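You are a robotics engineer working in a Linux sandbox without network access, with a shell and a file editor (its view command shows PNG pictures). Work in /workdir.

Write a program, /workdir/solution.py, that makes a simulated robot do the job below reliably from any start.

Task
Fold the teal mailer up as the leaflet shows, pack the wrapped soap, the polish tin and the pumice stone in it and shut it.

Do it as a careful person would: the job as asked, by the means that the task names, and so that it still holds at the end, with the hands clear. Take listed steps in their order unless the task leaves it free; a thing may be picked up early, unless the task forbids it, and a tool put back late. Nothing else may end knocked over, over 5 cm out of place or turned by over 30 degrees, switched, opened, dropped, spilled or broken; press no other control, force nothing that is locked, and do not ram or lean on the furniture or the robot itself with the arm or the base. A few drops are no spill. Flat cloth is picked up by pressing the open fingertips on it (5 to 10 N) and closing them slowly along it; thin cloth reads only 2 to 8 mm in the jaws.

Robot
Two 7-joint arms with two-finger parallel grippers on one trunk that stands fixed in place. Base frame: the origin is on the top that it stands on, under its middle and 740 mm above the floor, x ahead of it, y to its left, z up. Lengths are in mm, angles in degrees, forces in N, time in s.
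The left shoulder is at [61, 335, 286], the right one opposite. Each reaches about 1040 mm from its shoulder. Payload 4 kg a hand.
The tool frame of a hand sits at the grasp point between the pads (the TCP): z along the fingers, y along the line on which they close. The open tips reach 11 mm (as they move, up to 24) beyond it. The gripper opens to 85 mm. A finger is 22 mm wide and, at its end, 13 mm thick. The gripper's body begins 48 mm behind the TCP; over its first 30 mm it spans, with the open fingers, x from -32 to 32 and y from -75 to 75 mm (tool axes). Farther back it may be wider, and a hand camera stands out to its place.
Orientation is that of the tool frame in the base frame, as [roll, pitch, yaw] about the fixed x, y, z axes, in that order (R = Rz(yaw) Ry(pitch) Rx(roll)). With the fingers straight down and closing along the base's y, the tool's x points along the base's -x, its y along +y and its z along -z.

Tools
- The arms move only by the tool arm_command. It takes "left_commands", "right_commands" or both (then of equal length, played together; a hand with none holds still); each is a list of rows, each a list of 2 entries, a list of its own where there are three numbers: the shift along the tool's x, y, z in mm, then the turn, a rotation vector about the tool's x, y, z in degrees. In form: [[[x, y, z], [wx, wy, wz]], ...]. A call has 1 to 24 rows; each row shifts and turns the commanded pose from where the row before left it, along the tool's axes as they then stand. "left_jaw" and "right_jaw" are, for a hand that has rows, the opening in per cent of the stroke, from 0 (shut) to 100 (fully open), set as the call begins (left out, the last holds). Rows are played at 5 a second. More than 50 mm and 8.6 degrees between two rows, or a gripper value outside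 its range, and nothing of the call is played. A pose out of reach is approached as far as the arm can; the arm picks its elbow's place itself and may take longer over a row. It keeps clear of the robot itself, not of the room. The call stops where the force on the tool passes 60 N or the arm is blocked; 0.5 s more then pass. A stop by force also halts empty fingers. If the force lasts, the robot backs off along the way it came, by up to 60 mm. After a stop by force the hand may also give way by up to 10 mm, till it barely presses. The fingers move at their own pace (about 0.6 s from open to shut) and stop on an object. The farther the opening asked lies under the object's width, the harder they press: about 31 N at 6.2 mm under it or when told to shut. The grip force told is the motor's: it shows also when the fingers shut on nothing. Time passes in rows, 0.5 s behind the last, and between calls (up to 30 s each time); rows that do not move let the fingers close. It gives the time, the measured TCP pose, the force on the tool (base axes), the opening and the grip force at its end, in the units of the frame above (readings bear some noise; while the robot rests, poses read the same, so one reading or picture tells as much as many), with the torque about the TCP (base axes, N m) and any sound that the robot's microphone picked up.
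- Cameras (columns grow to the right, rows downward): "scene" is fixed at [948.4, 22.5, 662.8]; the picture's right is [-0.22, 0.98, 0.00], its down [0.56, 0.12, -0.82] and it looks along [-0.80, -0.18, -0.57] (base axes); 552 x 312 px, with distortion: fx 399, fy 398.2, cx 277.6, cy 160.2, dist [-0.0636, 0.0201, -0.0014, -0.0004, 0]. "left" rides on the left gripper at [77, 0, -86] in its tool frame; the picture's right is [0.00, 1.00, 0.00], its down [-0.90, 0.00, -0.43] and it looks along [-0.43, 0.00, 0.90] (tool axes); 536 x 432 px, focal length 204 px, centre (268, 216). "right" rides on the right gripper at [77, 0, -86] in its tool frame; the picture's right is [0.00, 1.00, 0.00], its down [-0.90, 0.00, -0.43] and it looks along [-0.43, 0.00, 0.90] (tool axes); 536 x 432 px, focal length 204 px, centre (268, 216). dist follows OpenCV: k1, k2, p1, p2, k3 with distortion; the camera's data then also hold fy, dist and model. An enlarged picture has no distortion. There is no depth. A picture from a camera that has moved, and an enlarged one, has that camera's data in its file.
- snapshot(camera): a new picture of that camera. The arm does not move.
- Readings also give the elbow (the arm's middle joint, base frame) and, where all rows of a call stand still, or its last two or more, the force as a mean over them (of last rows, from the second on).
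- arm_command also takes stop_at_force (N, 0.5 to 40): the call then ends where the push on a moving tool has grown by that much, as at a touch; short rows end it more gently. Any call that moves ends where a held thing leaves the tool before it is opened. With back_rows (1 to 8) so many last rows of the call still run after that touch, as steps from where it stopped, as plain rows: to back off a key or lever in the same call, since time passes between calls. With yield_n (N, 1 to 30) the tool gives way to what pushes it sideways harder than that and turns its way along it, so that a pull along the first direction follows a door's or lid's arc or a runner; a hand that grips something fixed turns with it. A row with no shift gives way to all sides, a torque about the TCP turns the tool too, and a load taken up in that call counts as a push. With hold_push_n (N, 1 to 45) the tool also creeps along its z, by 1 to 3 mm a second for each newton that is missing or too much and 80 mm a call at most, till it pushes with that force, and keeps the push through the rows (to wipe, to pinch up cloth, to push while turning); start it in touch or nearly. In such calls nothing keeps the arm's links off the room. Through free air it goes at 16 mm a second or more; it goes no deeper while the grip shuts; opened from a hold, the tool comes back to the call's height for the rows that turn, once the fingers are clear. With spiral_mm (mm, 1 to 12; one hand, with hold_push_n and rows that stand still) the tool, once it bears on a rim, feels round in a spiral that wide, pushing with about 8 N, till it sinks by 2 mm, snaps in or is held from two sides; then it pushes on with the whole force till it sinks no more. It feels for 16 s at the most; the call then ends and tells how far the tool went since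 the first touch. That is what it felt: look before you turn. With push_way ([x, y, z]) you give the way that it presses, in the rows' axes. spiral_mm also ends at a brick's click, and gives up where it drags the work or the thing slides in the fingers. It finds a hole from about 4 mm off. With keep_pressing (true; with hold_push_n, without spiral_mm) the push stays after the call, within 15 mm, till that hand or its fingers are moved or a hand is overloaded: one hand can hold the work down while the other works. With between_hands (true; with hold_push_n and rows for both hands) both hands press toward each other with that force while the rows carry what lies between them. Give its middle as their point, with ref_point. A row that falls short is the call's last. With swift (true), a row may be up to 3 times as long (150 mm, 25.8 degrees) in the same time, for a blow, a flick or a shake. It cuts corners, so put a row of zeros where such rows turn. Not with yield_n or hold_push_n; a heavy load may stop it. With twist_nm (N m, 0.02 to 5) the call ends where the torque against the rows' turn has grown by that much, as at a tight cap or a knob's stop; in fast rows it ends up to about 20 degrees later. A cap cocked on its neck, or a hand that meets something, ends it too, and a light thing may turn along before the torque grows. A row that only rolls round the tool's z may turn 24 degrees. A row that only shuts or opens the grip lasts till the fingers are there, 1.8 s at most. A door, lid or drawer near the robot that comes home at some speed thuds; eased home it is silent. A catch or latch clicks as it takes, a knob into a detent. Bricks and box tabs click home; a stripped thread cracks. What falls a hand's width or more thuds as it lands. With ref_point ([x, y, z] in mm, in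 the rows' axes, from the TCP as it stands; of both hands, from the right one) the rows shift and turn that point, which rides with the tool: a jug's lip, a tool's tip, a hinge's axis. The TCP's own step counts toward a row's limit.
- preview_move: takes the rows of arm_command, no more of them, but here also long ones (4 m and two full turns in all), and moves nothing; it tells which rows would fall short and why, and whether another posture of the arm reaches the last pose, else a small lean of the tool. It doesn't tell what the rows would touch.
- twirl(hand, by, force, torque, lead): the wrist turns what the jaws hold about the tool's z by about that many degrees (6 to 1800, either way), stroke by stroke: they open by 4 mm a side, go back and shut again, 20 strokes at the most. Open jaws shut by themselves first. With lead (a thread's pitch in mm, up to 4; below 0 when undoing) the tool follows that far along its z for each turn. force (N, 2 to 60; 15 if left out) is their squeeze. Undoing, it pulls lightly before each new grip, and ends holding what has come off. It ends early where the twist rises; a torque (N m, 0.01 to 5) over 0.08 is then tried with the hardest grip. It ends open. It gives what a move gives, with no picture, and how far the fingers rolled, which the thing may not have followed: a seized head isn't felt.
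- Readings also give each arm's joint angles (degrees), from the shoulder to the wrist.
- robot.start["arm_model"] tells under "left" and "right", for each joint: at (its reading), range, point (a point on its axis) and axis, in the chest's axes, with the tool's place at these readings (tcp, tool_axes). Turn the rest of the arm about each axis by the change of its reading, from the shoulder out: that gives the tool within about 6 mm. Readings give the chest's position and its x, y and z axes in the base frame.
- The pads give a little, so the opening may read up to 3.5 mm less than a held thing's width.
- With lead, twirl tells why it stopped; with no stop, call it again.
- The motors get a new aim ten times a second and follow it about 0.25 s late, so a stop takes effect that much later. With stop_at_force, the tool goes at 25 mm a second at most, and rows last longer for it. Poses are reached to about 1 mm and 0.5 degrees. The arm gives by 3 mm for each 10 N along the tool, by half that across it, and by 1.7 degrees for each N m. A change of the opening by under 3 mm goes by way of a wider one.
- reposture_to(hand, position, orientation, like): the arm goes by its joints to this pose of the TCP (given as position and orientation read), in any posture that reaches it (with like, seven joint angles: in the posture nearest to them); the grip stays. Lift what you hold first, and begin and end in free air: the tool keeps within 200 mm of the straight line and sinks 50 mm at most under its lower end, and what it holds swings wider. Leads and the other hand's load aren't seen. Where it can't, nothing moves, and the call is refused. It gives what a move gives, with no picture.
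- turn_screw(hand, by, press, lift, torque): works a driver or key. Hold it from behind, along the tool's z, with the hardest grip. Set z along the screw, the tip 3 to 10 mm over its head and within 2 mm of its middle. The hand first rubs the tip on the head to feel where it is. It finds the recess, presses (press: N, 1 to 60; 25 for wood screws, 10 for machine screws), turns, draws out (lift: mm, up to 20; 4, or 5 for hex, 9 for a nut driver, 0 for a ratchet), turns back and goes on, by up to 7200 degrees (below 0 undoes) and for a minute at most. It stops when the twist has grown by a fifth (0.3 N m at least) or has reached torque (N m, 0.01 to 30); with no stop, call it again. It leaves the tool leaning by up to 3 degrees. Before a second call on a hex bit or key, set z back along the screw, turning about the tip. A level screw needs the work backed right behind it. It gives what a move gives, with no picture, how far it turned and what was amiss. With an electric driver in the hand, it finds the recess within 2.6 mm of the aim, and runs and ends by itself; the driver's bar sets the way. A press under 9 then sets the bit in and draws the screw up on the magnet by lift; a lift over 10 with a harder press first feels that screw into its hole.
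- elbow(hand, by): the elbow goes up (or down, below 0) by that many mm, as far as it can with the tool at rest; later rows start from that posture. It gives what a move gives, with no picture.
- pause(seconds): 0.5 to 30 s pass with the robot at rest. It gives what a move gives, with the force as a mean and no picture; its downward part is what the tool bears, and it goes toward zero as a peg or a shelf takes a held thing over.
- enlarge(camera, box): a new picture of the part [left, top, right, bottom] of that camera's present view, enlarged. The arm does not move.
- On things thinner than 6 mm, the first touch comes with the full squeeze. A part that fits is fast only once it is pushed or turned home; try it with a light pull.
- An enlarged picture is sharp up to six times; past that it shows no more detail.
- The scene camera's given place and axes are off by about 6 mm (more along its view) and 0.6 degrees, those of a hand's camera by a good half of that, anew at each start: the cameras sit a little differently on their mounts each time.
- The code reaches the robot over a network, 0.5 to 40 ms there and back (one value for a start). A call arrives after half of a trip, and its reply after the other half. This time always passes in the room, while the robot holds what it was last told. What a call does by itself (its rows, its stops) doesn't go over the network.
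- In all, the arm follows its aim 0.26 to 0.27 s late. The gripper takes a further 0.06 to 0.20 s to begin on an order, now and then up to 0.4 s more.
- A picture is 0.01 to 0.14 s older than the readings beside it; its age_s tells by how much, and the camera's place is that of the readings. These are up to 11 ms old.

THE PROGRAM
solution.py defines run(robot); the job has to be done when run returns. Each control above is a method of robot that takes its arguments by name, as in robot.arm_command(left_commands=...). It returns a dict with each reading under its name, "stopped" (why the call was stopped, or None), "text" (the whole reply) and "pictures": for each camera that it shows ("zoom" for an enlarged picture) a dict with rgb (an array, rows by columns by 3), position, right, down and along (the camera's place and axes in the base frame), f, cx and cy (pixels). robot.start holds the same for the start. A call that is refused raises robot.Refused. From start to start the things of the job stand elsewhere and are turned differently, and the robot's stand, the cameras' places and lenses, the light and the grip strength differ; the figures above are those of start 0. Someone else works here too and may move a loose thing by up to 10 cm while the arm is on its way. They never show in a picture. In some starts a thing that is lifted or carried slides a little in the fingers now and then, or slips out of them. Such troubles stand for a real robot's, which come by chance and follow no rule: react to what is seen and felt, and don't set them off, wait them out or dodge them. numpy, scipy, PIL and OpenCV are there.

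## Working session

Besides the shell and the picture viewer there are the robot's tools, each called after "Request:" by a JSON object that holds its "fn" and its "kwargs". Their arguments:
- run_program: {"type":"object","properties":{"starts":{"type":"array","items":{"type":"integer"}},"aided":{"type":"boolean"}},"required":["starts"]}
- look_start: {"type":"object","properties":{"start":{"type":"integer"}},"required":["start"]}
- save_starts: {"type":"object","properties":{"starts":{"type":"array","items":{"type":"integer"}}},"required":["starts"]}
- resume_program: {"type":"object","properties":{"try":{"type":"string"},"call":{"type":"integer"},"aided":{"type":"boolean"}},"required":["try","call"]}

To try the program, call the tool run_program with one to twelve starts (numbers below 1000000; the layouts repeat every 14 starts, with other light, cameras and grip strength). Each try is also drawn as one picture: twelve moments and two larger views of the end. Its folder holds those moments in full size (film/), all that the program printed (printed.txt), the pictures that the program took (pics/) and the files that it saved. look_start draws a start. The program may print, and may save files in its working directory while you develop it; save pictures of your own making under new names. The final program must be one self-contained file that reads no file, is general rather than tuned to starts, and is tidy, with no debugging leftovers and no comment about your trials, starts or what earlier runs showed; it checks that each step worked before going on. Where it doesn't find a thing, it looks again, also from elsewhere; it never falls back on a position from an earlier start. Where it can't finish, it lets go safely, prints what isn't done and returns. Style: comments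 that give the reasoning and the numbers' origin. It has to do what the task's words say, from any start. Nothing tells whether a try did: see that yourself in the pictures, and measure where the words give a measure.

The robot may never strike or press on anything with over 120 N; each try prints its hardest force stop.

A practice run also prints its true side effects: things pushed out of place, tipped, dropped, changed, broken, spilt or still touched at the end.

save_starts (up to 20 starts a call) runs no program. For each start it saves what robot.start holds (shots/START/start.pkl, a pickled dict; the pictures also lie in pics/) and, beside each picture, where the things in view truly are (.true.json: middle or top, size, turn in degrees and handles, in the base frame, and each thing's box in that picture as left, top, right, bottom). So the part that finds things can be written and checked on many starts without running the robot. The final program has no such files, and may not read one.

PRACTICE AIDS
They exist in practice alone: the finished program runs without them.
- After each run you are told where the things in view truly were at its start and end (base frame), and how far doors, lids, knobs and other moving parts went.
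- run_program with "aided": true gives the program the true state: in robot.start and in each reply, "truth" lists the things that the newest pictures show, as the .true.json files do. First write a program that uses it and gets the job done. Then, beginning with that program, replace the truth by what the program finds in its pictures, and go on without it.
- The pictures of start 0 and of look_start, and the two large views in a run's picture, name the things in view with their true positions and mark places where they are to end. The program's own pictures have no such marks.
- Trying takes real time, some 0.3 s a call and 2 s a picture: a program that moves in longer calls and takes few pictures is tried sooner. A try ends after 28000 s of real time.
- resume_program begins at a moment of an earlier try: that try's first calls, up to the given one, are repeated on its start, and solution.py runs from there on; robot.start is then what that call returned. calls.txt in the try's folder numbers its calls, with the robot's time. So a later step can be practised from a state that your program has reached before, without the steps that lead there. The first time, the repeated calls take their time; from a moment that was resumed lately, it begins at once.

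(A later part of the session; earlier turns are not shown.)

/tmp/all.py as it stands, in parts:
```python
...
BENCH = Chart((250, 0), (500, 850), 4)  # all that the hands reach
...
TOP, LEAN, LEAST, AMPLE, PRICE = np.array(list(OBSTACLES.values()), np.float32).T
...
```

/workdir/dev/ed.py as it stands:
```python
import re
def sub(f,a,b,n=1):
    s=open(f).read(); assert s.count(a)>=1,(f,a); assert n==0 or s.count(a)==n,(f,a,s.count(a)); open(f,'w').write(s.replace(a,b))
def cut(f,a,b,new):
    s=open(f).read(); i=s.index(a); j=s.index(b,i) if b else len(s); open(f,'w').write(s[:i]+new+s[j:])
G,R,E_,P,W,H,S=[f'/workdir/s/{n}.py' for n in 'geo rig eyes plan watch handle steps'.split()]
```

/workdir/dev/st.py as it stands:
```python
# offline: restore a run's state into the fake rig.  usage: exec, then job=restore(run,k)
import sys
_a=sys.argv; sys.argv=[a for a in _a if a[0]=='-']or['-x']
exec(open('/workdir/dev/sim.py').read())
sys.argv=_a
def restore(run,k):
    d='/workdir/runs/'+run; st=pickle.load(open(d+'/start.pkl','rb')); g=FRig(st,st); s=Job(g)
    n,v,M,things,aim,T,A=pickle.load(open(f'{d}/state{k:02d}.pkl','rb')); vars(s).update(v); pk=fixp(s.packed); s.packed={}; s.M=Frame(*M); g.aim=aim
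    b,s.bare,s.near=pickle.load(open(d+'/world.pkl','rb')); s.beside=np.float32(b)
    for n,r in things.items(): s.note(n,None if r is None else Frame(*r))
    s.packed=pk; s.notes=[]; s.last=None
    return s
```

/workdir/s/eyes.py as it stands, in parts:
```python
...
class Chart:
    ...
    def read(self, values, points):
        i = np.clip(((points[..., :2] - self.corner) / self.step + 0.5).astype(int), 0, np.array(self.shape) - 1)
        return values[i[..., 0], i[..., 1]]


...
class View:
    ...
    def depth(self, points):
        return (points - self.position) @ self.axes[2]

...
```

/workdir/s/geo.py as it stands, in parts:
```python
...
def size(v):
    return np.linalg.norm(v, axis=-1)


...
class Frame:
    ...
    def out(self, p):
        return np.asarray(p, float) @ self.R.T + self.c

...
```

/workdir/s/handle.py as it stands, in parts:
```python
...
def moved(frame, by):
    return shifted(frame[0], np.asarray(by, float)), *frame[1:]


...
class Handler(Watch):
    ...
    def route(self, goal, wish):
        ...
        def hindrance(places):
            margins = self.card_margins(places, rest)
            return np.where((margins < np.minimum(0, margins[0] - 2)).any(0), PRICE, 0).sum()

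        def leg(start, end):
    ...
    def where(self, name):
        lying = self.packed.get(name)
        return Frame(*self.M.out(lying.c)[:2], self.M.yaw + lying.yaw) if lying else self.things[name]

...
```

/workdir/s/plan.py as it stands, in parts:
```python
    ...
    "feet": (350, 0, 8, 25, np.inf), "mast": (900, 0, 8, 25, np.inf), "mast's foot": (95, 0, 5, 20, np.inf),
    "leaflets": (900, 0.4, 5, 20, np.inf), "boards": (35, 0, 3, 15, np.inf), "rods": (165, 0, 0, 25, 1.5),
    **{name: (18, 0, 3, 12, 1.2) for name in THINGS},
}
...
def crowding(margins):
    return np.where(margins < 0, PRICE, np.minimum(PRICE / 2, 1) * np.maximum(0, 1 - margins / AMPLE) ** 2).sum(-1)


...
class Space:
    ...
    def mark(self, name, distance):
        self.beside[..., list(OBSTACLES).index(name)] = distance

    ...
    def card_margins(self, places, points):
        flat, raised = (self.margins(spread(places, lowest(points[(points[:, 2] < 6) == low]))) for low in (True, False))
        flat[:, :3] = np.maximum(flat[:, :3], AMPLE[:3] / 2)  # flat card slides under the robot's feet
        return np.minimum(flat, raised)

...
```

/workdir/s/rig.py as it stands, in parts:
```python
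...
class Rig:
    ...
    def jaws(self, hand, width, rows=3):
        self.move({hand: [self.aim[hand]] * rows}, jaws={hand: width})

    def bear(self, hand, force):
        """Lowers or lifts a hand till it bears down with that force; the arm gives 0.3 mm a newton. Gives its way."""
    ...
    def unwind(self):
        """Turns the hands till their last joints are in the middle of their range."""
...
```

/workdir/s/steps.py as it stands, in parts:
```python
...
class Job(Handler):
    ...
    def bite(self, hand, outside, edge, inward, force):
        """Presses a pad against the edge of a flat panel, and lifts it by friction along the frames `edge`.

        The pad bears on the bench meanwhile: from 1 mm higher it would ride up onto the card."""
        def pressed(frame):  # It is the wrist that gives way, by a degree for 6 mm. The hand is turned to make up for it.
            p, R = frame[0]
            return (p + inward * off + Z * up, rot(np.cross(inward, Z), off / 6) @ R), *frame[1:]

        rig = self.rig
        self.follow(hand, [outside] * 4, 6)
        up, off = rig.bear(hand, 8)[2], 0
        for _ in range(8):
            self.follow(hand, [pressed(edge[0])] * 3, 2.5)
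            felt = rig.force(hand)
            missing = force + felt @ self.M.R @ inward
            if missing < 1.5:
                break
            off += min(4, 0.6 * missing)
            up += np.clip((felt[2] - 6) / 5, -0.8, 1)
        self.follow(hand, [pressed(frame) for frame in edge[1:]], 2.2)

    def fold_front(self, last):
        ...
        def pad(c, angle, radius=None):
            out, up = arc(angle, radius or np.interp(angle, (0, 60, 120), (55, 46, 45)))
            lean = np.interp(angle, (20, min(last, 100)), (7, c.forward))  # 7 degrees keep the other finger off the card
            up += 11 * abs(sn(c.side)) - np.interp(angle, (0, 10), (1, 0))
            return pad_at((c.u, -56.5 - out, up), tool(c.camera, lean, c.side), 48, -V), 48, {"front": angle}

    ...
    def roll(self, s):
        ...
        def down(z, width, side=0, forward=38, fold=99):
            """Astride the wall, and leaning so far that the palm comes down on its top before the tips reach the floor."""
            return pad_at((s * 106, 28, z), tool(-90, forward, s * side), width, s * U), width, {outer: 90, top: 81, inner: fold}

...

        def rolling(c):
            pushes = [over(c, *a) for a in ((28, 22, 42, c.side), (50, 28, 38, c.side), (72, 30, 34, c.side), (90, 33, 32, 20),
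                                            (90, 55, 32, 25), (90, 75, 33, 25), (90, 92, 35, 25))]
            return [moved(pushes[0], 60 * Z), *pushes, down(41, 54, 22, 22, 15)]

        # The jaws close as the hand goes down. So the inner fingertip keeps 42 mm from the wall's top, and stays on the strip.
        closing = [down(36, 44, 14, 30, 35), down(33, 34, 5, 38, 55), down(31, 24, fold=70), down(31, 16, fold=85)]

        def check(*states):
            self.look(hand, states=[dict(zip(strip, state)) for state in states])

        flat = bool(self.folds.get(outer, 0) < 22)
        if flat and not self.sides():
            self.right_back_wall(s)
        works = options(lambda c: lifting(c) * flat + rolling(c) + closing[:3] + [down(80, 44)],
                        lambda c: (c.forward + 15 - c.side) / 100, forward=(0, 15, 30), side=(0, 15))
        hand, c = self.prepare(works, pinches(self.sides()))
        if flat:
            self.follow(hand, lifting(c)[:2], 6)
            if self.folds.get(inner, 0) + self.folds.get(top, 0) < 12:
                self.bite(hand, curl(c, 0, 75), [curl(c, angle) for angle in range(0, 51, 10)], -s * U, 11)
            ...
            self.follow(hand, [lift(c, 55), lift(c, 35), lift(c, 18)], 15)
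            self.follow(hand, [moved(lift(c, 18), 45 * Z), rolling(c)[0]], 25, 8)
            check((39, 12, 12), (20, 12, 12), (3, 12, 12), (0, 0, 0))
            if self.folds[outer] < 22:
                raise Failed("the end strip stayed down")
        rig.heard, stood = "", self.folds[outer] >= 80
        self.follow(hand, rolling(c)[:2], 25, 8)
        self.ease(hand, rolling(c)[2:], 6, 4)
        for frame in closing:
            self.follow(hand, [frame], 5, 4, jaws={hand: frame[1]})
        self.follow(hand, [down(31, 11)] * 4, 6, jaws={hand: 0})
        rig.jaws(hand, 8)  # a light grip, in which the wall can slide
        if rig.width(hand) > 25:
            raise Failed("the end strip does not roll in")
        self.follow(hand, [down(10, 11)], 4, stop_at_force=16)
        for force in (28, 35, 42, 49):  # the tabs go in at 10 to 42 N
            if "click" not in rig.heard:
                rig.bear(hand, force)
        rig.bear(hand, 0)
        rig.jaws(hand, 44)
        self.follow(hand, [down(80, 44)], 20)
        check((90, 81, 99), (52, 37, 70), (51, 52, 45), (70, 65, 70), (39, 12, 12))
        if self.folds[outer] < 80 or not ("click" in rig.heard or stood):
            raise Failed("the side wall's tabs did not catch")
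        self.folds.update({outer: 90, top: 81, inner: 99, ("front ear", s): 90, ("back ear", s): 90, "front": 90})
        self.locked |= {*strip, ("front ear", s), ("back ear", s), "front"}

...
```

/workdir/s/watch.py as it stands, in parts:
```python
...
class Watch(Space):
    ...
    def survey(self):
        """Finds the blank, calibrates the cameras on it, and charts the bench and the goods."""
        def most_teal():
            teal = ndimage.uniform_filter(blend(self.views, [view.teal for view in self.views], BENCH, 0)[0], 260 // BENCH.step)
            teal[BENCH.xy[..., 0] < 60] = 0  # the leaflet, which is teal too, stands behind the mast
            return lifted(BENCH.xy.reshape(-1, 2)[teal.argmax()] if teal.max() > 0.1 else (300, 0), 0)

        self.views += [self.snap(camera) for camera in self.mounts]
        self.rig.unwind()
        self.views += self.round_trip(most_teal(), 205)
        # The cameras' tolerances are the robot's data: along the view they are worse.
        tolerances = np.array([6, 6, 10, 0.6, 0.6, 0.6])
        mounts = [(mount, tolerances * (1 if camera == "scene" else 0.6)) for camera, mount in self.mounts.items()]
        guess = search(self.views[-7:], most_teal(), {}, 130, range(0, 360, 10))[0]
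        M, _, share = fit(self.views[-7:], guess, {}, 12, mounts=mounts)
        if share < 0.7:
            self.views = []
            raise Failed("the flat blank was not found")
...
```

```bash
cd /workdir; cp -r s backup/s_083; python3 - <<'E'
exec(open('dev/ed.py').read())
sub(P,'''    "leaflets": (900, 0.4, 5, 20, np.inf), "boards"''','''    "room": (900, 0, 5, 20, np.inf), "leaflets": (900, 0.4, 5, 20, np.inf), "boards"''')
sub(P,'''"boards": (35, 0, 3, 15, np.inf), "rods": (165, 0, 0, 25, 1.5),
    **{name''','''"boards": (35, 0, 3, 15, np.inf),
    "rods": (165, 0, 0, 25, 1.5), **{name''')
sub(W,'''        self.rig.unwind()
''','''        self.mark("room", 980 - size(BENCH.xy - most_teal()[:2]))  # the bench ends at a wall, a good metre from the blank
        self.rig.unwind()
''')
sub(H,'''            margins = self.card_margins(places, rest)
            return np.where((margins < np.minimum(0, margins[0] - 2)).any(0), PRICE, 0).sum()
''','''            """What the card passes on its way. Carrying lets the lid sag, so that a close shave costs much."""
            margins = self.card_margins(places, rest)
            least, ends = margins.min(0), np.minimum(margins[0], margins[-1])
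            shaves = np.where(least < ends - 2, np.maximum(0, least), 999)
            return np.where(least < np.minimum(0, margins[0] - 2), PRICE, 0).sum() + 2 * crowding(shaves)
''')
sub(S,'''        up, off = rig.bear(hand, 8)[2], 0
''','''        overhangs = self.depth(self.M.out(outside[0][0] - 27 * inward)) < -5
        up, off = -3 if overhangs else rig.bear(hand, 8)[2], 0
''')
sub(S,"np.interp(angle, (0, 60, 120), (55, 46, 45))","np.interp(angle, (0, 60, 120), (50 if lifting else 55, 46, 45))")
sub(S,'''        def rolling(c):
            pushes''','''        def rolling(c):
            if curled:  # It would jam on the ears. The wide fingers take it between them, and the outer one stands it up.
                wide = down(41, 85, 22, 22, 15)
                return [moved(wide, (52 * s, 0, 50)), moved(wide, (52 * s, 0, -14)), wide]
            pushes''')
sub(S,'''        flat = bool(self.folds.get(outer, 0) < 22)
''','''        flat, curled = bool(self.folds.get(outer, 0) < 22), self.folds.get(top, 0) + self.folds.get(inner, 0) > 75
''')
sub(S,'''        for frame in closing:
''','''        for frame in [down(41, 54, 22, 22)] * bool(curled) + closing:
''')
sub(S,'''        for force in (28, 35, 42, 49):  # the tabs go in at 10 to 42 N
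            if "click" not in rig.heard:
                rig.bear(hand, force)
''','''        # The tabs go in at 10 to 42 N. If they stand beside their slots, a change of the grip walks them across.
        for width, force in ((0, 28), (0, 36), (11, 38), (8, 44), (12, 44), (8, 48), (13, 48)):
            if "click" not in rig.heard and width:
                rig.jaws(hand, width)
            if "click" not in rig.heard:
                rig.bear(hand, force)
''')
E
./b 082_start47 9 4 2>/dev/null; W=170 ./lg 082_start47 8 | tail -14;  W=170 ./lg 082_start47 9 | grep -v elbow | head -30
```

```text
runs/082_start47 call 389
built
343 458s withdraw L[84,5,137] F[0,0,1] w44.5 [0,-2],-0.3 
344 460s let_go R[-68,-58,30] F[1,1,-1] w43.8 [0,-1],-0.3 fw=70 
345 461s let_go R[-83,-57,90] F[0,0,0] w43.8 [0,-1],-0.3 
356 elbow left [55,33,-17,72,10,77,-7] 
358 elbow left [55,33,-17,72,10,77,-7] 
362 elbow left [60,27,-26,72,12,83,60] 
368 elbow left [42,11,15,102,-3,68,64] 
373 elbow right [21,6,-16,99,2,76,-66] 
375 elbow right [21,6,-16,99,2,76,-66] 
379 elbow right [27,15,-31,101,8,67,-9] 
381 elbow right [27,15,-31,101,8,67,-9] 
386 elbow right [22,10,-52,98,8,76,56] 
387 reposture_to right [64,5,-2,99,0,76,64] 
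 look#389 [295.6 -98.9 75.6] [1,0],0.4 share 0.00 fw=73/70 rfe=94/89 lfe=-14/-13 bw=81/81 rbe=95/89 lbe=-15/-15 l=-28/-30 row=51/52 rwt=51/41 riw=51/70 4.0s
=== 9 roll the first side wall call 389 t 498 cpu 39
 plan 0.92 at [295.6 -98.9 75.6] stay left [for=15 sid=15] hold [u=-70 v=-56.5 cam=180 for=0 sid=0] 0.8s
391 507s swing R[5,19,204] F[0,0,0] w60.4 [1,0],0.4 
393 511s swing R[-69,-56,111] F[0,0,0] w60.4 [1,0],0.4 
 look#399 [296.4 -98.6 75.8] [0,1],0.2 share 0.00 fw=73/70 rfe=94/89 lfe=-14/-13 bw=82/81 rbe=95/89 lbe=-15/-15 l=-29/-30 row=52/52 rwt=52/41 riw=51/70 0.1s
400 515s take R[-69,-56,86] F[0,-1,0] w60.4 [0,1],0.2 
401 516s take R[-68,-55,31] F[-1,0,0] w60.4 [0,1],0.2 
402 518s take R[-68,-55,26] F[-1,0,2] w3.0 [-2,1],-0.8 fw=90 bw=79 
403 519s bear R[-68,-55,26] F[0,0,11] w3.0 [-2,1],-0.8 
404 520s bear R[-68,-55,26] F[-1,2,14] w3.0 [-2,1],-0.8 
 look#411 [ 294.1 -100.9 75.4] [1,-1],-0.4 share 0.00 fw=90/90 rfe=94/89 lfe=-14/-13 bw=80/79 rbe=95/89 lbe=-16/-15 l=-31/-30 row=50/51 rwt=53/40 riw=52/70 0.3s
412 527s roll L[240,3,36] F[0,-1,1] w54.0 (rF[-2,2,16]) [1,-1],-0.4 
413 533s ease L[123,3,89] F[0,0,1] w54.0 (rF[-1,2,16]) [1,-1],-0.4 
414 537s ease L[80,26,55] F[-1,2,9] w57.6 (rF[-1,1,14]) [1,-1],-0.4 riw=62 rwt=51 rbe=140 row=78 bw=89 
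415 538s roll L[78,25,55] F[-7,3,29] w53.8 (rF[-2,2,12]) OFF[-7,0,13] [1,-1],-0.4 riw=80 rwt=33 rbe=146 row=82 bw=92 
416 540s roll L[79,23,59] F[-8,0,45] w53.6 (rF[-2,2,12]) OFF[-10,-2,22] [1,-1],-0.4 riw=88 rwt=25 
417 541s roll L[79,21,59] F[-12,-2,49] w53.8 (rF[1,1,13]) OFF[-13,-4,25] [1,-1],-0.4 riw=92 rwt=21 row=83 
418 541s roll L[80,21,59] F[-19,0,48] w55.2 (rF[0,1,13]) OFF[-17,-4,25] [1,-1],-0.4 rbe=144 
419 543s roll L[85,21,59] F[-16,-1,44] w64.7 (rF[-1,1,13]) OFF[-15,-3,23] [1,-1],-0.4 
420 549s roll L[86,20,59] F[-14,-1,44] w66.3 (rF[1,2,12]) OFF[-13,-3,22] [2,0],-0.4 riw=94 rbe=136 
FAILED the end strip does not roll in
421 553s withdraw L[79,26,49] F[1,0,5] w32.4 [1,-1],-0.4 rwt=53 riw=72 rbe=91 row=89 bw=83 STOP stopped in row 19 (left hand): the held thing left the tool 
422 554s bear (lF[1,0,5]) R[-64,-57,24] F[-2,-1,10] w3.0 [1,-1],-0.4 
423 555s withdraw L[85,27,54] F[0,-1,2] w32.4 [2,0],0.6 rwt=45 riw=78 rbe=88 row=81 STOP stopped in row 4 (left hand): the held thing left the tool 
424 556s bear R[-64,-57,24] F[0,0,6] w3.0 [2,0],0.6 
425 556s bear R[-64,-57,24] F[-1,1,10] w3.0 [2,0],0.6 
426 562s withdraw L[198,2,77] F[0,0,0] w32.4 (rF[-1,1,8]) [2,0],-0.4 rwt=41 riw=70 row=52 rbe=85 
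427 568s withdraw L[244,3,94] F[0,0,0] w32.4 (rF[-1,1,10]) [2,0],-0.4 
428 571s withdraw L[251,-4,153] F[1,0,0] w32.4 (rF[-1,0,8]) [2,0],-0.4 
429 572s bear R[-64,-58,24] F[0,0,2] w3.0 [2,0],-0.4 
```

```bash
cd /workdir; python3 - <<'E'
exec(open('dev/ed.py').read())
sub(S,'''        flat, curled = bool(self.folds.get(outer, 0) < 22), self.folds.get(top, 0) + self.folds.get(inner, 0) > 75
''','''        flat = bool(self.folds.get(outer, 0) < 22)
        curled = bool(not flat and self.folds[top] + self.folds[inner] > 75)
''')
sub(S,"* bool(curled)","* curled")
sub(S,"return [moved(wide, (52 * s, 0, 50)), moved(wide, (52 * s, 0, -14)), wide]","return [moved(wide, (52 * s, 0, z)) for z in (60, 40, -14)] + [wide]")
E
./b 082_start47 9 4 2>/dev/null
```

```text
runs/082_start47 call 389
built
```

Request:
{"fn": "resume_program", "kwargs": {"try": "082_start47", "call": 389, "aided": true}}

```text
start 47: the program crashed; ended at 492 s after 0 calls; force stops 0; side effects: none; picture: runs/084_start47/film.png
truly, at the start (base frame, mm): teal mailer middle [237.0, 22.0, 2.0], turned 84.0 degrees; wrapped soap middle [290.0, 308.0, 9.0], turned 90.0 degrees; teal mailer inside top [233.0, 23.0, 3.0], turned 84.0 degrees; polish tin middle [185.0, 332.0, 9.0], turned -50.0 degrees; pumice stone middle [4.0, 232.0, 9.0], turned -155.0 degrees; brass thumb nut middle [345.0, 565.0, 18.0], turned 90.0 degrees; heater flange middle [285.0, 695.0, 94.0], turned 90.0 degrees; terminal cap middle [345.0, 500.0, 13.0], turned 90.0 degrees; anode seal middle [280.0, 565.0, 16.0], turned 90.0 degrees; terminal cap middle [345.0, 445.0, 13.0], turned 90.0 degrees; heating element middle [205.0, 510.0, 68.0], turned 90.0 degrees; clamp bar middle [282.0, 473.0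, 14.0], turned 90.0 degrees; heating element middle [205.0, 445.0, 68.0], turned 90.0 degrees; teal mailer front wall middle [323.0, 14.0, 2.0], turned to 0.0 degrees (shut 90.0, open 0.0); teal mailer right front ear middle [334.0, 138.0, 2.0], turned to -0.0 degrees (shut 90.0, open 0.0); anode rod middle [125.0, 560.0, 60.0], turned 90.0 degrees
truly, at the end (base frame, mm): teal mailer middle [297.0, -98.0, 2.0], turned 75.0 degrees; wrapped soap middle [290.0, 308.0, 9.0], turned 91.0 degrees; teal mailer inside top [293.0, -97.0, 3.0], turned 75.0 degrees; polish tin middle [185.0, 332.0, 9.0], turned -50.0 degrees; pumice stone middle [4.0, 232.0, 9.0], turned -155.0 degrees; teal mailer tuck flap middle [147.0, -58.0, 167.0], turned to 0.3 degrees (shut 90.0, open 0.0); teal mailer lid middle [198.0, -72.0, 104.0], turned to -29.7 degrees (shut 90.0, open 0.0); teal mailer right lid wing middle [227.0, 39.0, 104.0], turned to -0.3 degrees (shut 90.0, open 0.0); teal mailer right inner wall middle [326.0, 11.0, 67.0], turned to 69.8 degrees (shut 90.0, open 0.0); teal mailer right wall top middle [333.0, 38.0, 53.0], turned to 36.9 degrees (shut 90.0, open 0.0); teal mailer left lid wing middle [168.0, -182.0, 104.0], turned to 0.1 degrees (shut 90.0, open 0.0); teal mailer right front ear middle [364.0, -12.0, 37.0], turned to 89.5 degrees (shut 90.0, open 0.0); teal mailer right outer wall middle [328.0, 20.0, 26.0], turned to 51.7 degrees (shut 90.0, open 0.0); teal mailer back wall middle [237.0, -82.0, 32.0], turned to 80.0 degrees (shut 90.0, open 0.0); teal mailer left back ear middle [199.0, -200.0, 29.0], turned to -15.9 degrees (shut 90.0, open 0.0); teal mailer front wall middle [361.0, -115.0, 30.0], turned to 70.0 degrees (shut 90.0, open 0.0)
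truly, parts that move: teal mailer front wall turns from 90 (shut) to 0 (open) degrees: 0 at the start, 0 to 89.8 on the way, 70 at the end; teal mailer right front ear turns from 90 (shut) to 0 (open) degrees: -0 at the start, -0 to 90 on the way, 89.5 at the end; teal mailer right inner wall turns from 90 (shut) to 0 (open) degrees: 119.4 at the start, 69.8 to 119.4 on the way, 69.8 at the end; teal mailer right outer wall turns from 90 (shut) to 0 (open) degrees: 90.4 at the start, 51.7 to 90.4 on the way, 51.7 at the end; teal mailer right back ear turns from 90 (shut) to 0 (open) degrees: 90 at the start, 88.3 to 90 on the way, 88.3 at the end; teal mailer right wall top turns from 90 (shut) to 0 (open) degrees: 60.2 at the start, 36.9 to 65.9 on the way, 36.9 at the end; teal mailer left front ear turns from 90 (shut) to 0 (open) degrees: -12.7 at the start, -12.7 to -12.7 on the way, -12.7 at the end; teal mailer left outer wall turns from 90 (shut) to 0 (open) degrees: 0.6 at the start, 0.6 to 0.7 on the way, 0.6 at the end
calls 389 pics 0 t 0 cpu 1
Traceback (most recent call last):
  File "solution.py", line 2349, in run
    try: _run(tap)
         ~~~~^^^^^
  File "solution.py", line 2213, in run
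    if not job.complete(stage):
           ~~~~~~~~~~~~^^^^^^^
  File "solution.py", line 2326, in complete
    s.restore(*RESUME); s.k=RESUME[1]-1; s.res=1
    ~~~~~~~~~^^^^^^^^^
  File "solution.py", line 2320, in restore
    for n,r in things.items(): s.note(n,None if r is None else Frame(*r))
                               ~~~~~~^^^^^^^^^^^^^^^^^^^^^^^^^^^^^^^^^^^^
  File "solution.py", line 2310, in note
    super().note(name,frame); t=s.tap.T.get(name)
    ~~~~~~~~~~~~^^^^^^^^^^^^
  File "solution.py", line 1467, in note
    super().note(name, None if name in self.packed else frame)
    ~~~~~~~~~~~~^^^^^^^^^^^^^^^^^^^^^^^^^^^^^^^^^^^^^^^^^^^^^^
  File "solution.py", line 876, in note
    self.mark(name, footprint(name, frame.inv(lifted(BENCH.xy, 0))) if frame else 999)
    ~~~~~~~~~^^^^^^^^^^^^^^^^^^^^^^^^^^^^^^^^^^^^^^^^^^^^^^^^^^^^^^^^^^^^^^^^^^^^^^^^^
  File "solution.py", line 871, in mark
    self.beside[..., list(OBSTACLES).index(name)] = distance
    ~~~~~~~~~~~^^^^^^^^^^^^^^^^^^^^^^^^^^^^^^^^^^
IndexError: index 9 is out of bounds for axis 2 with size 9
```

```bash
cd /workdir; grep -n "beside" dev/*.py | cut -c1-260
```

```text
dev/map.py:5:    B=j.beside; im=np.full(BENCH.shape+(3,),90,np.uint8); im[j.depth(BENCH.xy)>0]=150; im[j.bare]=215
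dev/sim.py:99:    b,W['bare'],W['near']=pickle.load(open(d+'/world.pkl','rb')); W['beside']=np.float32(b); W['packed']=fixp(W['packed']); W.pop('g',0); W.pop('share',0)
dev/st.py:9:    b,s.bare,s.near=pickle.load(open(d+'/world.pkl','rb')); s.beside=np.float32(b)
dev/t4.py:4:    j=world(n); B=j.beside; im=np.full(BENCH.shape+(3,),90,np.uint8); im[j.depth(BENCH.xy)>0]=150; im[j.bare]=215
dev/tail.py:72:        d={k:v for k,v in vars(s).items() if k not in('rig','views','scene','raw','tap','M','things','beside','bare','near','k','load','attempted','tried','res')}
dev/tail.py:75:        if not os.path.exists('world.pkl'): pickle.dump((s.beside.astype(np.float16),s.bare,s.near),open('world.pkl','wb'))
dev/tail.py:78:        b,s.bare,s.near=pickle.load(open(f'/workdir/{d}/world.pkl','rb')); s.beside=np.float32(b)
dev/world.py:14:    pickle.dump((st,dict(g.now,pictures=None),dict(normal=w.normal,edge=w.edge,bare=w.bare,near=w.near,beside=w.beside),w.M.row[0],{k:f.row[0] for k,f in w.things.items()}),open(f'/workdir/dev/w{n}.pkl','wb'))
dev/world.py:16:    for k,col in ((4,(120,0,0)),(3,(0,0,120)),(0,(0,0,0))): m=w.beside[...,k]<0; rgb[m]=rgb[m]*.5+col
```

```bash
cd /workdir; sed -i "s/s.beside=np.float32(b)/s.beside=np.float32(b if b.shape[-1]==len(OBSTACLES) else np.insert(b,3,999,-1))/" dev/tail.py dev/st.py; sed -i "s/W\['beside'\]=np.float32(b)/W['beside']=np.float32(b if b.shape[-1]==len(OBSTACLES) else np.insert(b,3,999,-1))/" dev/sim.py; cat simall; sed -n 85,135p dev/sim.py | cut -c1-220; ./b 082_start47 9 4 2>/dev/null
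```

```text
#!/bin/bash
# simall "A layouts" "B layouts" [flags]
cd /workdir; (OMP_NUM_THREADS=1 python3 dev/sim.py $1 $3 > /tmp/oA 2>&1 &  OMP_NUM_THREADS=1 python3 dev/sim.py $2 $3 > /tmp/oB 2>&1; wait); cat /tmp/oA /tmp/oB | cut -c1-200 | awk '$0!~/^  [a-z ]/ || /->\[-?[0-9]*, -?[0-9]*\]|NOWAY|False| [2-9]\.[0-9][0-9] [lr] |!!|cpu/'
            raise
    def complete(s,stage):
        s.g=getattr(s,'g',0)+1
        return s.g<=STOP and super().complete(stage)
    def attempt(s,step):
        s.notes=[]; s.last=None; t=time.time(); super().attempt(step)
        if s.last and (VERB or s.notes or s.last.cost>1.3): print(f'  {step.name[-22:]:22} {s.last.cost:.2f} {s.last.hand[0]} {time.time()-t:.0f}s',*s.notes)
Job=SJob
_print=print
def print(*a,**k):
    if not(isinstance(a[0],str) and a[0]=='Not done:'): _print(*a,**k)
def load(n):
    if ':' not in n: return (*pickle.load(open(f'/workdir/dev/w{n}.pkl','rb')),None)
    d,k=n.split(':'); d='/workdir/runs/'+d; st=pickle.load(open(d+'/start.pkl','rb')); _,W,M0,T0,aim,_,_=pickle.load(open(d+'/state%02d.pkl'%int(k),'rb'))
    b,W['bare'],W['near']=pickle.load(open(d+'/world.pkl','rb')); W['beside']=np.float32(b if b.shape[-1]==len(OBSTACLES) else np.insert(b,3,999,-1)); W['packed']=fixp(W['packed']); W.pop('g',0); W.pop('share',0)
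    return st,st,W,M0,T0,aim
def make(n):
    global W,M0,T0
    st,now,W,M0,T0,aim=load(n); g=FRig(st,now); g.aim=aim or g.aim; j=Job(g); j.survey(); j.notes=[]; j.last=None; return j
for n in [a for a in sys.argv[1:] if a[0]!='-']:
    st,now,W,M0,T0,aim=load(n)
    g=FRig(st,now); g.aim=aim or g.aim; Rig_=Rig; Rig=lambda r:g; t=time.time(); print('== layout',n,M0.round())
    try: run(None)
    except Exception: traceback.print_exc()
    Rig=Rig_; print('  cpu',round(time.time()-t),'robot',round(g.t),flush=True)
runs/082_start47 call 389
built
```

Request:
{"fn": "resume_program", "kwargs": {"try": "082_start47", "call": 389, "aided": true}}

```text
start 47: the program ran to its end; ended at 888 s after 387 calls; force stops 0; side effects: none; picture: runs/085_start47/film.png
truly, at the start (base frame, mm): teal mailer middle [237.0, 22.0, 2.0], turned 84.0 degrees; wrapped soap middle [290.0, 308.0, 9.0], turned 90.0 degrees; teal mailer inside top [233.0, 23.0, 3.0], turned 84.0 degrees; polish tin middle [185.0, 332.0, 9.0], turned -50.0 degrees; pumice stone middle [4.0, 232.0, 9.0], turned -155.0 degrees; brass thumb nut middle [345.0, 565.0, 18.0], turned 90.0 degrees; heater flange middle [285.0, 695.0, 94.0], turned 90.0 degrees; terminal cap middle [345.0, 500.0, 13.0], turned 90.0 degrees; anode seal middle [280.0, 565.0, 16.0], turned 90.0 degrees; terminal cap middle [345.0, 445.0, 13.0], turned 90.0 degrees; heating element middle [205.0, 510.0, 68.0], turned 90.0 degrees; clamp bar middle [282.0, 473.0, 14.0], turned 90.0 degrees; heating element middle [205.0, 445.0, 68.0], turned 90.0 degrees; teal mailer front wall middle [323.0, 14.0, 2.0], turned to 0.0 degrees (shut 90.0, open 0.0); teal mailer right front ear middle [334.0, 138.0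, 2.0], turned to -0.0 degrees (shut 90.0, open 0.0); anode rod middle [125.0, 560.0, 60.0], turned 90.0 degrees
truly, at the end (base frame, mm): teal mailer middle [294.0, -101.0, 2.0], turned 76.0 degrees; wrapped soap middle [290.0, 308.0, 9.0], turned 91.0 degrees; teal mailer inside top [291.0, -100.0, 3.0], turned 76.0 degrees; polish tin middle [185.0, 332.0, 9.0], turned -50.0 degrees; pumice stone middle [4.0, 232.0, 9.0], turned -155.0 degrees; tall peg middle [275.0, -445.0, 59.0], turned 90.0 degrees; ball finial middle [348.0, -448.0, 17.0], turned 90.0 degrees; tall peg middle [275.0, -388.0, 59.0], turned 90.0 degrees; tall peg middle [210.0, -445.0, 59.0], turned 90.0 degrees; ball finial middle [348.0, -388.0, 17.0], turned 90.0 degrees; tall peg middle [210.0, -388.0, 59.0], turned 90.0 degrees; drainer frame middle [275.0, -650.0, 20.0], turned 90.0 degrees; teal mailer right lid wing middle [230.0, 34.0, 107.0], turned to -0.3 degrees (shut 90.0, open 0.0); teal mailer right wall top middle [319.0, -4.0, 63.0], turned to 84.0 degrees (shut 90.0, open 0.0); terminal cap middle [345.0, 445.0, 13.0], turned 90.0 degrees; teal mailer right outer wall middle [320.0, -1.0, 32.0], turned to 89.6 degrees (shut 90.0, open 0.0)
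truly, parts that move: teal mailer front wall turns from 90 (shut) to 0 (open) degrees: 0 at the start, 0 to 90.4 on the way, 89.8 at the end; teal mailer right front ear turns from 90 (shut) to 0 (open) degrees: -0 at the start, -0 to 91.1 on the way, 89.5 at the end; teal mailer tuck flap turns from 90 (shut) to 0 (open) degrees: 0.3 at the start, 0.3 to 0.3 on the way, 0.3 at the end; teal mailer lid turns from 90 (shut) to 0 (open) degrees: -29.7 at the start, -30.4 to -29.7 on the way, -30.3 at the end; teal mailer right lid wing turns from 90 (shut) to 0 (open) degrees: -0.3 at the start, -0.3 to -0.3 on the way, -0.3 at the end; teal mailer right inner wall turns from 90 (shut) to 0 (open) degrees: 69.8 at the start, 69.6 to 123.3 on the way, 95.3 at the end; teal mailer right wall top turns from 90 (shut) to 0 (open) degrees: 36.9 at the start, 36.7 to 85.1 on the way, 84 at the end; teal mailer left lid wing turns from 90 (shut) to 0 (open) degrees: 0.1 at the start, 0 to 0.1 on the way, 0 at the end
Could not roll the first side wall: the side wall's tabs did not catch
Could not roll the first side wall: the side wall's tabs did not catch
Could not roll the first side wall: the side wall's tabs did not catch
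Not done: fold the second front ear, fold the second back ear, roll the second side wall, pack the wrapped soap, push the wrapped soap aside, pack the polish tin, push the polish tin aside, pack the pumice stone, fold the first wing, fold the second wing, fold the tuck flap, shut the lid
calls 776 pics 45 t 888 cpu 19
```

```bash
cd /workdir; W=170 ./lg 085_start47 9 | grep -v "elbow\|swing" | sed 's/(rF[^)]*)//' | head -52; ./sm2 085_start47
```

```text
=== 9 roll the first side wall call 389 t 0 cpu 1
 plan 0.77 at [295.6 -98.9 75.6] stay left [for=0 sid=15] hold [u=-70 v=-56.5 cam=180 for=0 sid=0] 0.7s
 look#399 [297.3 -98.7 75.3] [1,0],-0.3 share 0.00 fw=73/70 rfe=94/90 lfe=-14/-13 bw=81/80 rbe=95/89 lbe=-15/-16 l=-30/-30 row=51/52 rwt=52/37 riw=51/70 0.2s
400 505s take R[-69,-55,87] F[0,0,0] w60.0 [1,0],-0.3 
401 506s take R[-68,-55,30] F[1,0,1] w60.0 [1,0],-0.3 
402 508s take R[-68,-55,26] F[1,0,4] w2.9 [-2,2],-0.3 fw=90 bw=78 l=-30 
403 509s bear R[-68,-55,26] F[-1,0,11] w2.9 [-2,2],-0.3 
404 510s bear R[-68,-55,26] F[0,1,13] w2.9 [-2,2],-0.3 
 look#410 [ 294.4 -100.2 75.1] [0,-1],-0.1 share 0.00 fw=90/90 rfe=94/90 lfe=-14/-13 bw=80/78 rbe=95/88 lbe=-17/-16 l=-32/-30 row=52/51 rwt=52/37 riw=52/70 0.2s
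411 515s roll L[118,22,96] F[0,0,0] w85.3  [1,-2],-0.1 
412 520s ease L[65,24,56] F[2,0,0] w85.3  [0,-1],-0.1 row=89 
413 521s roll L[81,26,51] F[0,1,1] w54.4  [-2,-1],-0.1 riw=72 row=84 
414 522s roll L[84,26,41] F[-1,0,1] w44.8  [-2,-1],-0.1 riw=86 rwt=43 row=86 
415 524s roll L[88,29,34] F[-1,-1,1] w34.0  [-2,-1],-0.1 riw=98 rwt=49 row=88 
416 525s roll L[92,29,32] F[-1,0,3] w23.5  [-2,-1],-0.1 riw=109 
417 526s roll L[96,29,32] F[-4,-1,2] w19.2  [-1,-1],-0.1 riw=114 rwt=51 
418 527s roll L[100,29,31] F[-2,-2,0] w9.6  [0,-2],-0.1 rwt=55 riw=123 row=90 
419 529s roll L[100,30,31] F[-2,-2,0] w11.8  [2,-1],-0.1 rwt=52 bw=80 
420 531s roll L[101,28,17] F[0,0,0] w10.9 [1,0],-0.1 riw=122 rwt=56 STOP stopped in row 6 (left hand): the force on the tool changed by as much as was asked; the commande
421 532s bear L[100,29,16] F[3,0,15] w9.4 [0,-1],-0.1 rwt=58 
422 533s bear L[101,29,16] F[3,2,23] w9.2 [0,-1],-0.1 riw=120 
423 533s bear L[101,29,16] F[3,2,26] w9.2 [0,-1],-0.1 rwt=60 
424 534s bear L[101,28,15] F[4,4,31] w9.2 [0,-1],-0.1 riw=117 rwt=63 
425 535s bear L[101,28,15] F[6,4,34] w9.2 [1,-2],-0.1 riw=115 rwt=65 bw=82 
426 538s roll L[101,28,15] F[0,-1,0] w11.0 OFF[0,0,16] [2,-1],-0.1 rwt=62 
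427 539s bear L[100,26,12] F[6,6,48] w12.2 [2,-1],-0.1 riw=107 rwt=69 
428 540s bear L[100,26,12] F[6,7,43] w13.1 [2,-1],-0.1 
429 540s bear L[100,26,12] F[4,4,41] w13.1 [1,-2],-0.1 
430 542s roll L[100,25,12] F[5,7,41] w11.8 OFF[0,-2,17] [1,-2],-0.1 
431 543s roll L[99,25,12] F[4,5,39] w12.4 OFF[-1,-2,17] [1,-2],-0.1 
432 544s bear L[99,25,12] F[4,6,40] w12.4 [1,-2],-0.1 
433 545s bear L[99,25,12] F[6,7,43] w12.6 [1,-2],-0.1 
434 546s roll L[100,25,12] F[7,8,44] w11.6 OFF[-1,-2,19] [1,-2],-0.1 
435 547s bear L[100,25,12] F[7,6,42] w11.4 [1,-2],-0.1 
436 548s bear L[100,25,11] F[7,7,52] w11.4 [1,-2],-0.1 
437 549s bear L[100,25,11] F[8,8,49] w11.4 [1,-2],-0.1 
438 550s roll L[98,25,12] F[4,5,45] w13.5  OFF[-2,-2,21] [1,-2],-0.1 
439 551s bear L[99,25,13] F[2,2,30] w13.2 [1,-2],-0.1 
440 552s bear L[100,27,14] F[0,-3,14] w13.2 [1,-2],-0.1 
441 553s bear L[100,28,15] F[0,-2,8] w13.2 [2,-1],-0.1 
442 553s bear L[100,29,16] F[0,-1,2] w13.2 [1,0],-0.1 
443 555s roll L[100,28,18] F[-1,-1,5] w44.2 [1,0],-0.1 riw=96 rwt=64 
444 556s roll L[83,30,80] F[0,0,0] w44.2 [2,-1],-0.1 riw=73 rwt=40 row=52 
 look#446 [294. -99.9 75.6] [1,-2],-0.6 share 0.00 fw=90/90 rfe=94/90 lfe=-14/-13 bw=82/80 rbe=95/89 lbe=-18/-16 l=-30/-30 row=51/52 rwt=37/40 riw=70/73 0.2s
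FAILED the side wall's tabs did not catch
447 557s withdraw L[84,29,80] F[0,1,0] w44.2 [1,-2],-0.6 
448 560s withdraw L[83,8,136] F[0,0,0] w44.2 [1,-2],-0.6 bw=78 
449 562s let_go R[-65,-58,28] F[0,-1,0] w44.2 [1,-1],-0.6 fw=70 
450 563s let_go R[-66,-58,88] F[0,1,1] w44.2 [1,-1],-0.6 
 look#492 [ 294.8 -100.2 75. ] [1,0],-0.0 share 0.00 fw=74/70 rfe=94/90 lfe=-14/-13 bw=78/78 rbe=96/89 lbe=-16/-16 l=-28/-30 row=52/52 rwt=42/40 riw=69/72 4.2s

## 085_start47
 | 9 roll first side wall 0.8 FAILED the side wall's tabs did not catch | 10 roll first side wall 0.9 FAILED the side wall's tabs did not catch | 11 roll first side wall 0.9 FAILED the side wall's tabs did not catch | 12 roll first side wall 1.1
```

```bash
cd /workdir; for k in 10 11 12; do W=120 ./lg 085_start47 $k | grep  "^===\|plan\|bear L\|roll L\|roll (\|CLICK" | sed 's/(rF[^)]*)//; s/STOP.*/STOP/' | awk 'NR<=2 || NR>9' | head -26; done; grep -n "top\b\|inner\|outer" s/geo.py | cut -c1-170
```

```text
=== 10 roll the first side wall call 492 t 594 cpu 6
 plan 0.92 at [ 294.8 -100.2 75. ] stay left [for=0 sid=0] hold [u=-70 v=-56.5 cam=180 for=0 sid=0] 0.8s
523 637s roll L[99,27,33] F[1,0,1] w15.6  [2,0],-0.2 rwt=53 
524 638s roll L[102,28,27] F[-1,0,0] w11.2 [3,0],-0.2,tilt1 riw=123 row=90 bw=80 STOP
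525 640s bear L[101,28,25] F[1,0,10] w10.7 [2,1],-0.2 rwt=56 
526 641s bear L[102,28,19] F[1,0,8] w9.5 [2,1],-0.2 riw=121 rwt=58 
527 642s bear L[102,27,16] F[2,0,14] w9.5 [2,1],-0.2 
528 642s bear L[102,27,15] F[4,2,23] w9.0 [2,1],-0.2 rwt=60 
529 643s bear L[102,27,15] F[5,3,25] w9.5 [2,0],-0.2 riw=117 rwt=63 bw=82 
530 644s bear L[102,27,14] F[4,3,30] w9.5 [2,0],-0.2 riw=114 rwt=66 
531 645s bear L[102,26,14] F[7,6,34] w9.5 [2,0],-0.2 riw=111 rwt=69 
532 647s roll L[101,25,15] F[-1,0,0] w11.1 OFF[0,-2,16] [2,0],-0.2 riw=114 rwt=63 
533 648s bear L[100,25,12] F[8,8,50] w12.2 [2,0],-0.2 riw=107 rwt=70 
534 648s bear L[100,25,12] F[6,8,44] w12.2 [2,0],-0.2 
535 649s bear L[100,24,12] F[4,8,38] w12.2 [2,0],-0.2 
536 650s roll L[101,24,12] F[5,8,42] w12.2 OFF[-1,-2,17] [2,0],-0.2 
537 652s roll L[100,24,12] F[5,6,38] w12.3 OFF[-1,-3,17] [2,0],-0.2 
538 653s bear L[100,24,12] F[4,6,40] w12.3 [2,0],-0.2 
539 653s bear L[100,24,12] F[4,6,42] w12.3 [2,0],-0.2 
540 655s roll L[100,24,12] F[5,2,45] w12.3  OFF[-1,-3,20] [2,0],-0.2 
541 657s roll L[99,23,12] F[4,5,41] w13.6 OFF[-2,-3,20] [2,0],-0.2 
542 657s bear L[99,23,12] F[6,5,47] w13.6 [2,0],-0.2 
543 658s bear L[100,24,13] F[3,1,29] w13.3 [2,0],-0.2 
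544 659s bear L[100,25,14] F[0,-1,14] w12.7 [2,0],-0.2 
545 660s bear L[100,26,15] F[-1,-1,8] w12.7 [2,0],-0.2 
546 660s bear L[100,27,16] F[0,-2,3] w13.1 [2,1],-0.2 
=== 11 roll the first side wall call 600 t 704 cpu 12
 plan 0.92 at [ 293.9 -100.2 75.1] stay left [for=15 sid=15] hold [u=-70 v=-56.5 cam=180 for=0 sid=0] 0.8s
632 746s roll L[100,29,32] F[-2,-2,0] w11.3  [1,0],0.9 
633 748s roll L[100,28,29] F[0,0,1] w11.0 [2,0],0.9 bw=80 STOP
634 748s bear L[100,29,26] F[0,0,9] w9.7 [1,0],0.9 riw=121 rwt=57 
635 749s bear L[100,28,20] F[1,0,8] w9.7 [1,0],-0.1 
636 750s bear L[100,28,17] F[3,-1,12] w9.7 [1,0],-0.1 rwt=59 
637 751s bear L[101,27,16] F[3,2,21] w9.7 [1,0],-0.1 riw=119 
638 751s bear L[100,27,15] F[5,4,24] w9.7 [1,0],-0.1 riw=116 rwt=64 
639 752s bear L[100,27,15] F[4,3,28] w9.7 [1,0],-0.1 riw=114 rwt=66 
640 753s bear L[100,26,14] F[4,3,28] w9.7 [1,0],-0.1 riw=111 rwt=69 bw=82 
641 754s bear L[100,26,13] F[5,4,34] w9.7 [1,0],-0.1 riw=108 rwt=72 
642 756s roll L[101,26,14] F[-1,0,0] w11.3 OFF[0,-2,16] [1,0],-0.1 riw=113 rwt=65 
643 757s bear L[100,25,12] F[7,9,50] w11.9 [1,0],-0.1 riw=108 rwt=70 
644 758s bear L[99,24,12] F[8,9,42] w11.9 [1,0],-0.1 
645 758s bear L[99,24,12] F[8,7,42] w11.9 [1,0],-0.1 
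646 759s bear L[99,24,12] F[7,7,39] w11.9 [1,0],-0.1 
647 761s roll L[99,24,12] F[6,5,32] w11.9 OFF[-1,-3,17] [0,-2],0.9 
648 762s bear L[100,24,12] F[7,7,42] w11.3 [1,0],-0.1 
649 763s roll L[99,23,12] F[7,7,43] w12.4 OFF[-1,-4,20] [0,-1],-0.1 
650 764s roll L[100,23,12] F[8,6,48] w11.2  OFF[-1,-4,20] [0,-1],-0.1 
651 765s roll L[98,23,12] F[7,5,43] w13.0 OFF[-2,-4,20] [0,-1],-0.1 rbe=91 
652 766s bear L[98,23,12] F[6,7,47] w13.0 [0,-1],-0.1 
653 767s bear L[98,24,13] F[2,3,31] w12.7  [0,-1],-0.1 
654 768s bear L[99,25,14] F[0,-2,13] w12.7 [0,-1],-0.1 
655 768s bear L[99,26,15] F[0,-3,8] w12.7 [1,0],-0.1 
=== 12 roll the first side wall call 708 t 810 cpu 17
 plan 1.07 at [ 293.7 -100.9 75.3] stay left [for=15 sid=0] hold [u=-70 v=-56.5 cam=180 for=0 sid=0] 1.0s
739 852s roll L[100,27,32] F[2,1,0] w10.3  [1,-1],0.3 bw=81 
740 854s roll L[101,26,17] F[4,0,11] w9.5  [1,-1],0.3 riw=121 rwt=58 
741 855s bear L[101,25,16] F[6,2,17] w9.5  [1,-1],0.3 riw=119 rwt=60 
742 856s bear L[101,25,15] F[8,4,23] w9.2  [1,-1],0.3 riw=115 rwt=64 
743 856s bear L[101,25,14] F[7,5,27] w9.2  [1,-1],0.3 riw=113 rwt=66 
744 857s bear L[100,24,14] F[7,3,30] w9.8  [1,-1],0.3 riw=110 rwt=70 bw=82 
745 858s bear L[100,24,13] F[6,5,31] w9.8  [1,-1],0.3 riw=106 rwt=74 
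746 859s bear L[100,24,12] F[9,5,34] w9.8  [1,-1],0.3 riw=100 rwt=79 
747 861s roll L[100,25,15] F[-1,3,5] w10.7  OFF[0,-3,20] [1,-1],0.3 rwt=78 : click,click 
748 862s bear L[99,24,12] F[3,4,32] w12.1  [1,-1],0.3 riw=96 rwt=85 
749 863s bear L[100,24,12] F[2,2,13] w11.9  [1,-1],0.3 
750 864s bear L[100,25,13] F[1,1,8] w11.4  [1,-1],0.3 
751 864s bear L[100,25,14] F[-1,0,5] w11.4  [1,-1],0.3 
752 865s bear L[100,26,14] F[0,-2,3] w11.4  [1,-1],0.3 
753 866s bear L[100,26,15] F[0,-2,3] w11.4  [1,-1],0.3 
754 867s bear L[100,27,15] F[-1,0,1] w10.9  [1,-1],0.3 
755 868s roll L[100,25,17] F[0,0,0] w44.0  [1,-1],0.3 
756 870s roll L[84,28,80] F[0,1,0] w44.0  [1,-1],0.3 
139:    """The panels at one end of the blank; s is 1 or -1. The end strip is outer wall, top and inner wall."""
144:        ("outer", "floor", 103.5, [(103.5, -57), (164, -57), (164, 57), (103.5, 57)]),
145:        ("top", ("outer", s), 164, [(164, -54), (170.5, -53), (170.5, 53), (164, 54)]),
146:        ("inner", ("top", s), 170.5, [(170.5, -53), (229, -50), (229, 50), (170.5, 53)]),
254:    """Where a shape that is turned by R just touches a panel's outer face, opposite the blank's point `at`."""
```

```bash
cd /workdir; grep -n "def hull" -A22 s/geo.py | cut -c1-140; grep -n "def tip_z" -A4 s/geo.py; sed -n 60,100p dev/tail.py | cut -c1-200
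```

```text
235:def hull(width):
236-    """The hand as boxes (x0, x1, y0, y1, z0, z1) in the tool frame, measured in pictures of it."""
237-    h, t = width / 2, tip_z(width)
238-    half = [(-11, 11, h, h + 6, t - 37, t), (-11, 11, h, h + 15, t - 44, t - 7),
239-            (-11, 11, h, h + 21, t - 44, t - 20), (-11, 11, h, h + 27, t - 44, t - 33),
240-            (-11, 11, h + 10, h + 31, t - 57, t - 44), (-15, 15, 0.6 * h + 2, h + 13, -48, t - 44),
241-            (-19, 19, 0, 0.6 * h + 20, -70, -48), (-16, 16, 57, 75, -92, -35), (-14, 14, 30, 60, -92, -78)]
242-    boxes = [b for x0, x1, y0, y1, z0, z1 in half for b in ((x0, x1, y0, y1, z0, z1), (x0, x1, -y1, -y0, z0, z1))]
243-    return np.array(boxes + [(-30, 30, -30, 30, -75, -48), (-38, 38, -38, 38, -150, -75), (-58, -38, -14, 14, -115, -75),
244-                             (38, 91, -13, 13, -108, -72), (38, 85, -43, 43, -165, -130), (-44, 44, -44, 44, -340, -150)], float)
245-
246-
247-# The edges of one finger, from the tip of its pad's face; it lies toward +y, and its back slopes by 22 degrees.
248-FINGER = np.array([(x, y, -z) for x in (-11, -4, 4, 11) for z in np.arange(0, 52, 3.5)
249-                   for y in (0, np.interp(z, (0, 7, 51), (6.5, 13, 31)))])
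250-SHUT = np.vstack([FINGER, FINGER * (1, -1, 1)])
251-
252-
253-def touching(name, folds, at, R, shape):
254-    """Where a shape that is turned by R just touches a panel's outer face, opposite the blank's point `at`."""
255-    Q, t = placed(folds)[name]
256-    local = shape @ R.T @ Q
257-    depth = depth_in(PANELS[name][3], local[:, :2] + at)
211:def tip_z(width):
212-    """How far the tips reach beyond the TCP: they swing on 57 mm links."""
213-    return np.sqrt(57.15 ** 2 - (width / 2 - 5.5) ** 2) - 32.9
214-
215-
    def look(s,*h,fn=None,**k):
        n=len(s.raw); before=(s.M.row[0],dict(s.folds),set(s.locked)); t=time.process_time()
        try: return fn() if fn else super().look(*h,**k)
        finally:
            A={''.join(w[0] for w in n[12:].split()):t['now'] for n,t in s.tap.T.items() if n.startswith('teal mailer ') and 'now' in t}
            log(f'   look#{s.tap.n} {s.M.row[0]} {s.tap.tm()} share {getattr(s,"share",0):.2f}',*[f"{KEY.get(n,n)}={a:.0f}/{A.get(KEY.get(n),np.nan):.0f}" for n,a in s.folds.items() if n not in s.lock
            raw=[(a,b,dict(c,rgb=cv2.imencode('.png',np.array(c['rgb']))[1]),d,e) for a,b,c,d,e in s.raw[n:]]
            pickle.dump(dict(before=before,k=k,raw=raw,T=s.tap.T,mounts=s.mounts,tints=s.tints,after=(s.M.row[0],s.folds)),open(f'look{s.tap.n:04d}.pkl','wb')); del s.raw[:]
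    def note(s,name,frame):
        super().note(name,frame); t=s.tap.T.get(name)
        if frame and t and traceback.extract_stack()[-2].name in('spot','survey'): log('   see',name,frame.row[0],'true',t['centre'],t['yaw'])
    def save(s):
        d={k:v for k,v in vars(s).items() if k not in('rig','views','scene','raw','tap','M','things','beside','bare','near','k','load','attempted','tried','res')}
        d['packed']={k:f.row[0] for k,f in s.packed.items()}
        pickle.dump((s.tap.n,d,s.M.row[0],{k:f and f.row[0] for k,f in s.things.items()},s.rig.aim,s.tap.T,s.tap.A),open(f'state{s.k:02d}.pkl','wb'))
        if not os.path.exists('world.pkl'): pickle.dump((s.beside.astype(np.float16),s.bare,s.near),open('world.pkl','wb'))
    def restore(s,d,k):
        s.tap.n,v,M,things,aim,s.tap.T,s.tap.A=pickle.load(open(f'/workdir/{d}/state{k:02d}.pkl','rb')); vars(s).update(v); s.M=Frame(*M); s.rig.aim=aim; pk=fixp(s.packed); s.packed={}
        b,s.bare,s.near=pickle.load(open(f'/workdir/{d}/world.pkl','rb')); s.beside=np.float32(b if b.shape[-1]==len(OBSTACLES) else np.insert(b,3,999,-1))
        for n,r in things.items(): s.note(n,None if r is None else Frame(*r))
        s.scene.mount=s.mounts['scene']; s.packed=pk
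    def complete(s,stage):
        s.g=getattr(s,'g',0)+1
        if RESUME and not getattr(s,'res',0):
            if s.g<pickle.load(open(f'/workdir/{RESUME[0]}/state{RESUME[1]:02d}.pkl','rb'))[1]['g']: return True
            s.restore(*RESUME); s.k=RESUME[1]-1; s.res=1
        if s.g>STOP: return False
        return super().complete(stage)
    def attempt(s,step):
        s.k+=1
        if s.bare is not None: s.save()
        log(f'=== {s.k} {step.name} call {s.tap.n} t {s.tap.t:.0f} cpu {time.process_time():.0f}'); return super().attempt(step)
    def reassess(s):
        s.look(fn=super().reassess)
    def slid(s,*a):
        r=super().slid(*a); t=s.tap.T[a[0]]; log('   slid',r.round(1),'true',(np.array(t['centre'])-s.rig.pose(s.rig.loaded)[0]).round(),t.get('tilt')); return r
    def inspect(s,*a):
        super().inspect(*a); log('   lies',s.packed.get(a[0]) and s.packed[a[0]].row[0]); t=s.tap.T.get('teal mailer'); M=Frame(*t['centre'][:2],t['yaw'])
        log('   packed',*[(n[-5:],M.inv([*s.tap.T[n]['centre'][:2],0])[:2].round().tolist(),s.tap.T[n]['centre'][2:],round(s.tap.T[n]['yaw']-M.yaw)) for n in s.packed])
    def recover(s,*a):
        log('FAILED',sys.exc_info()[1]); return super().recover(*a)
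```

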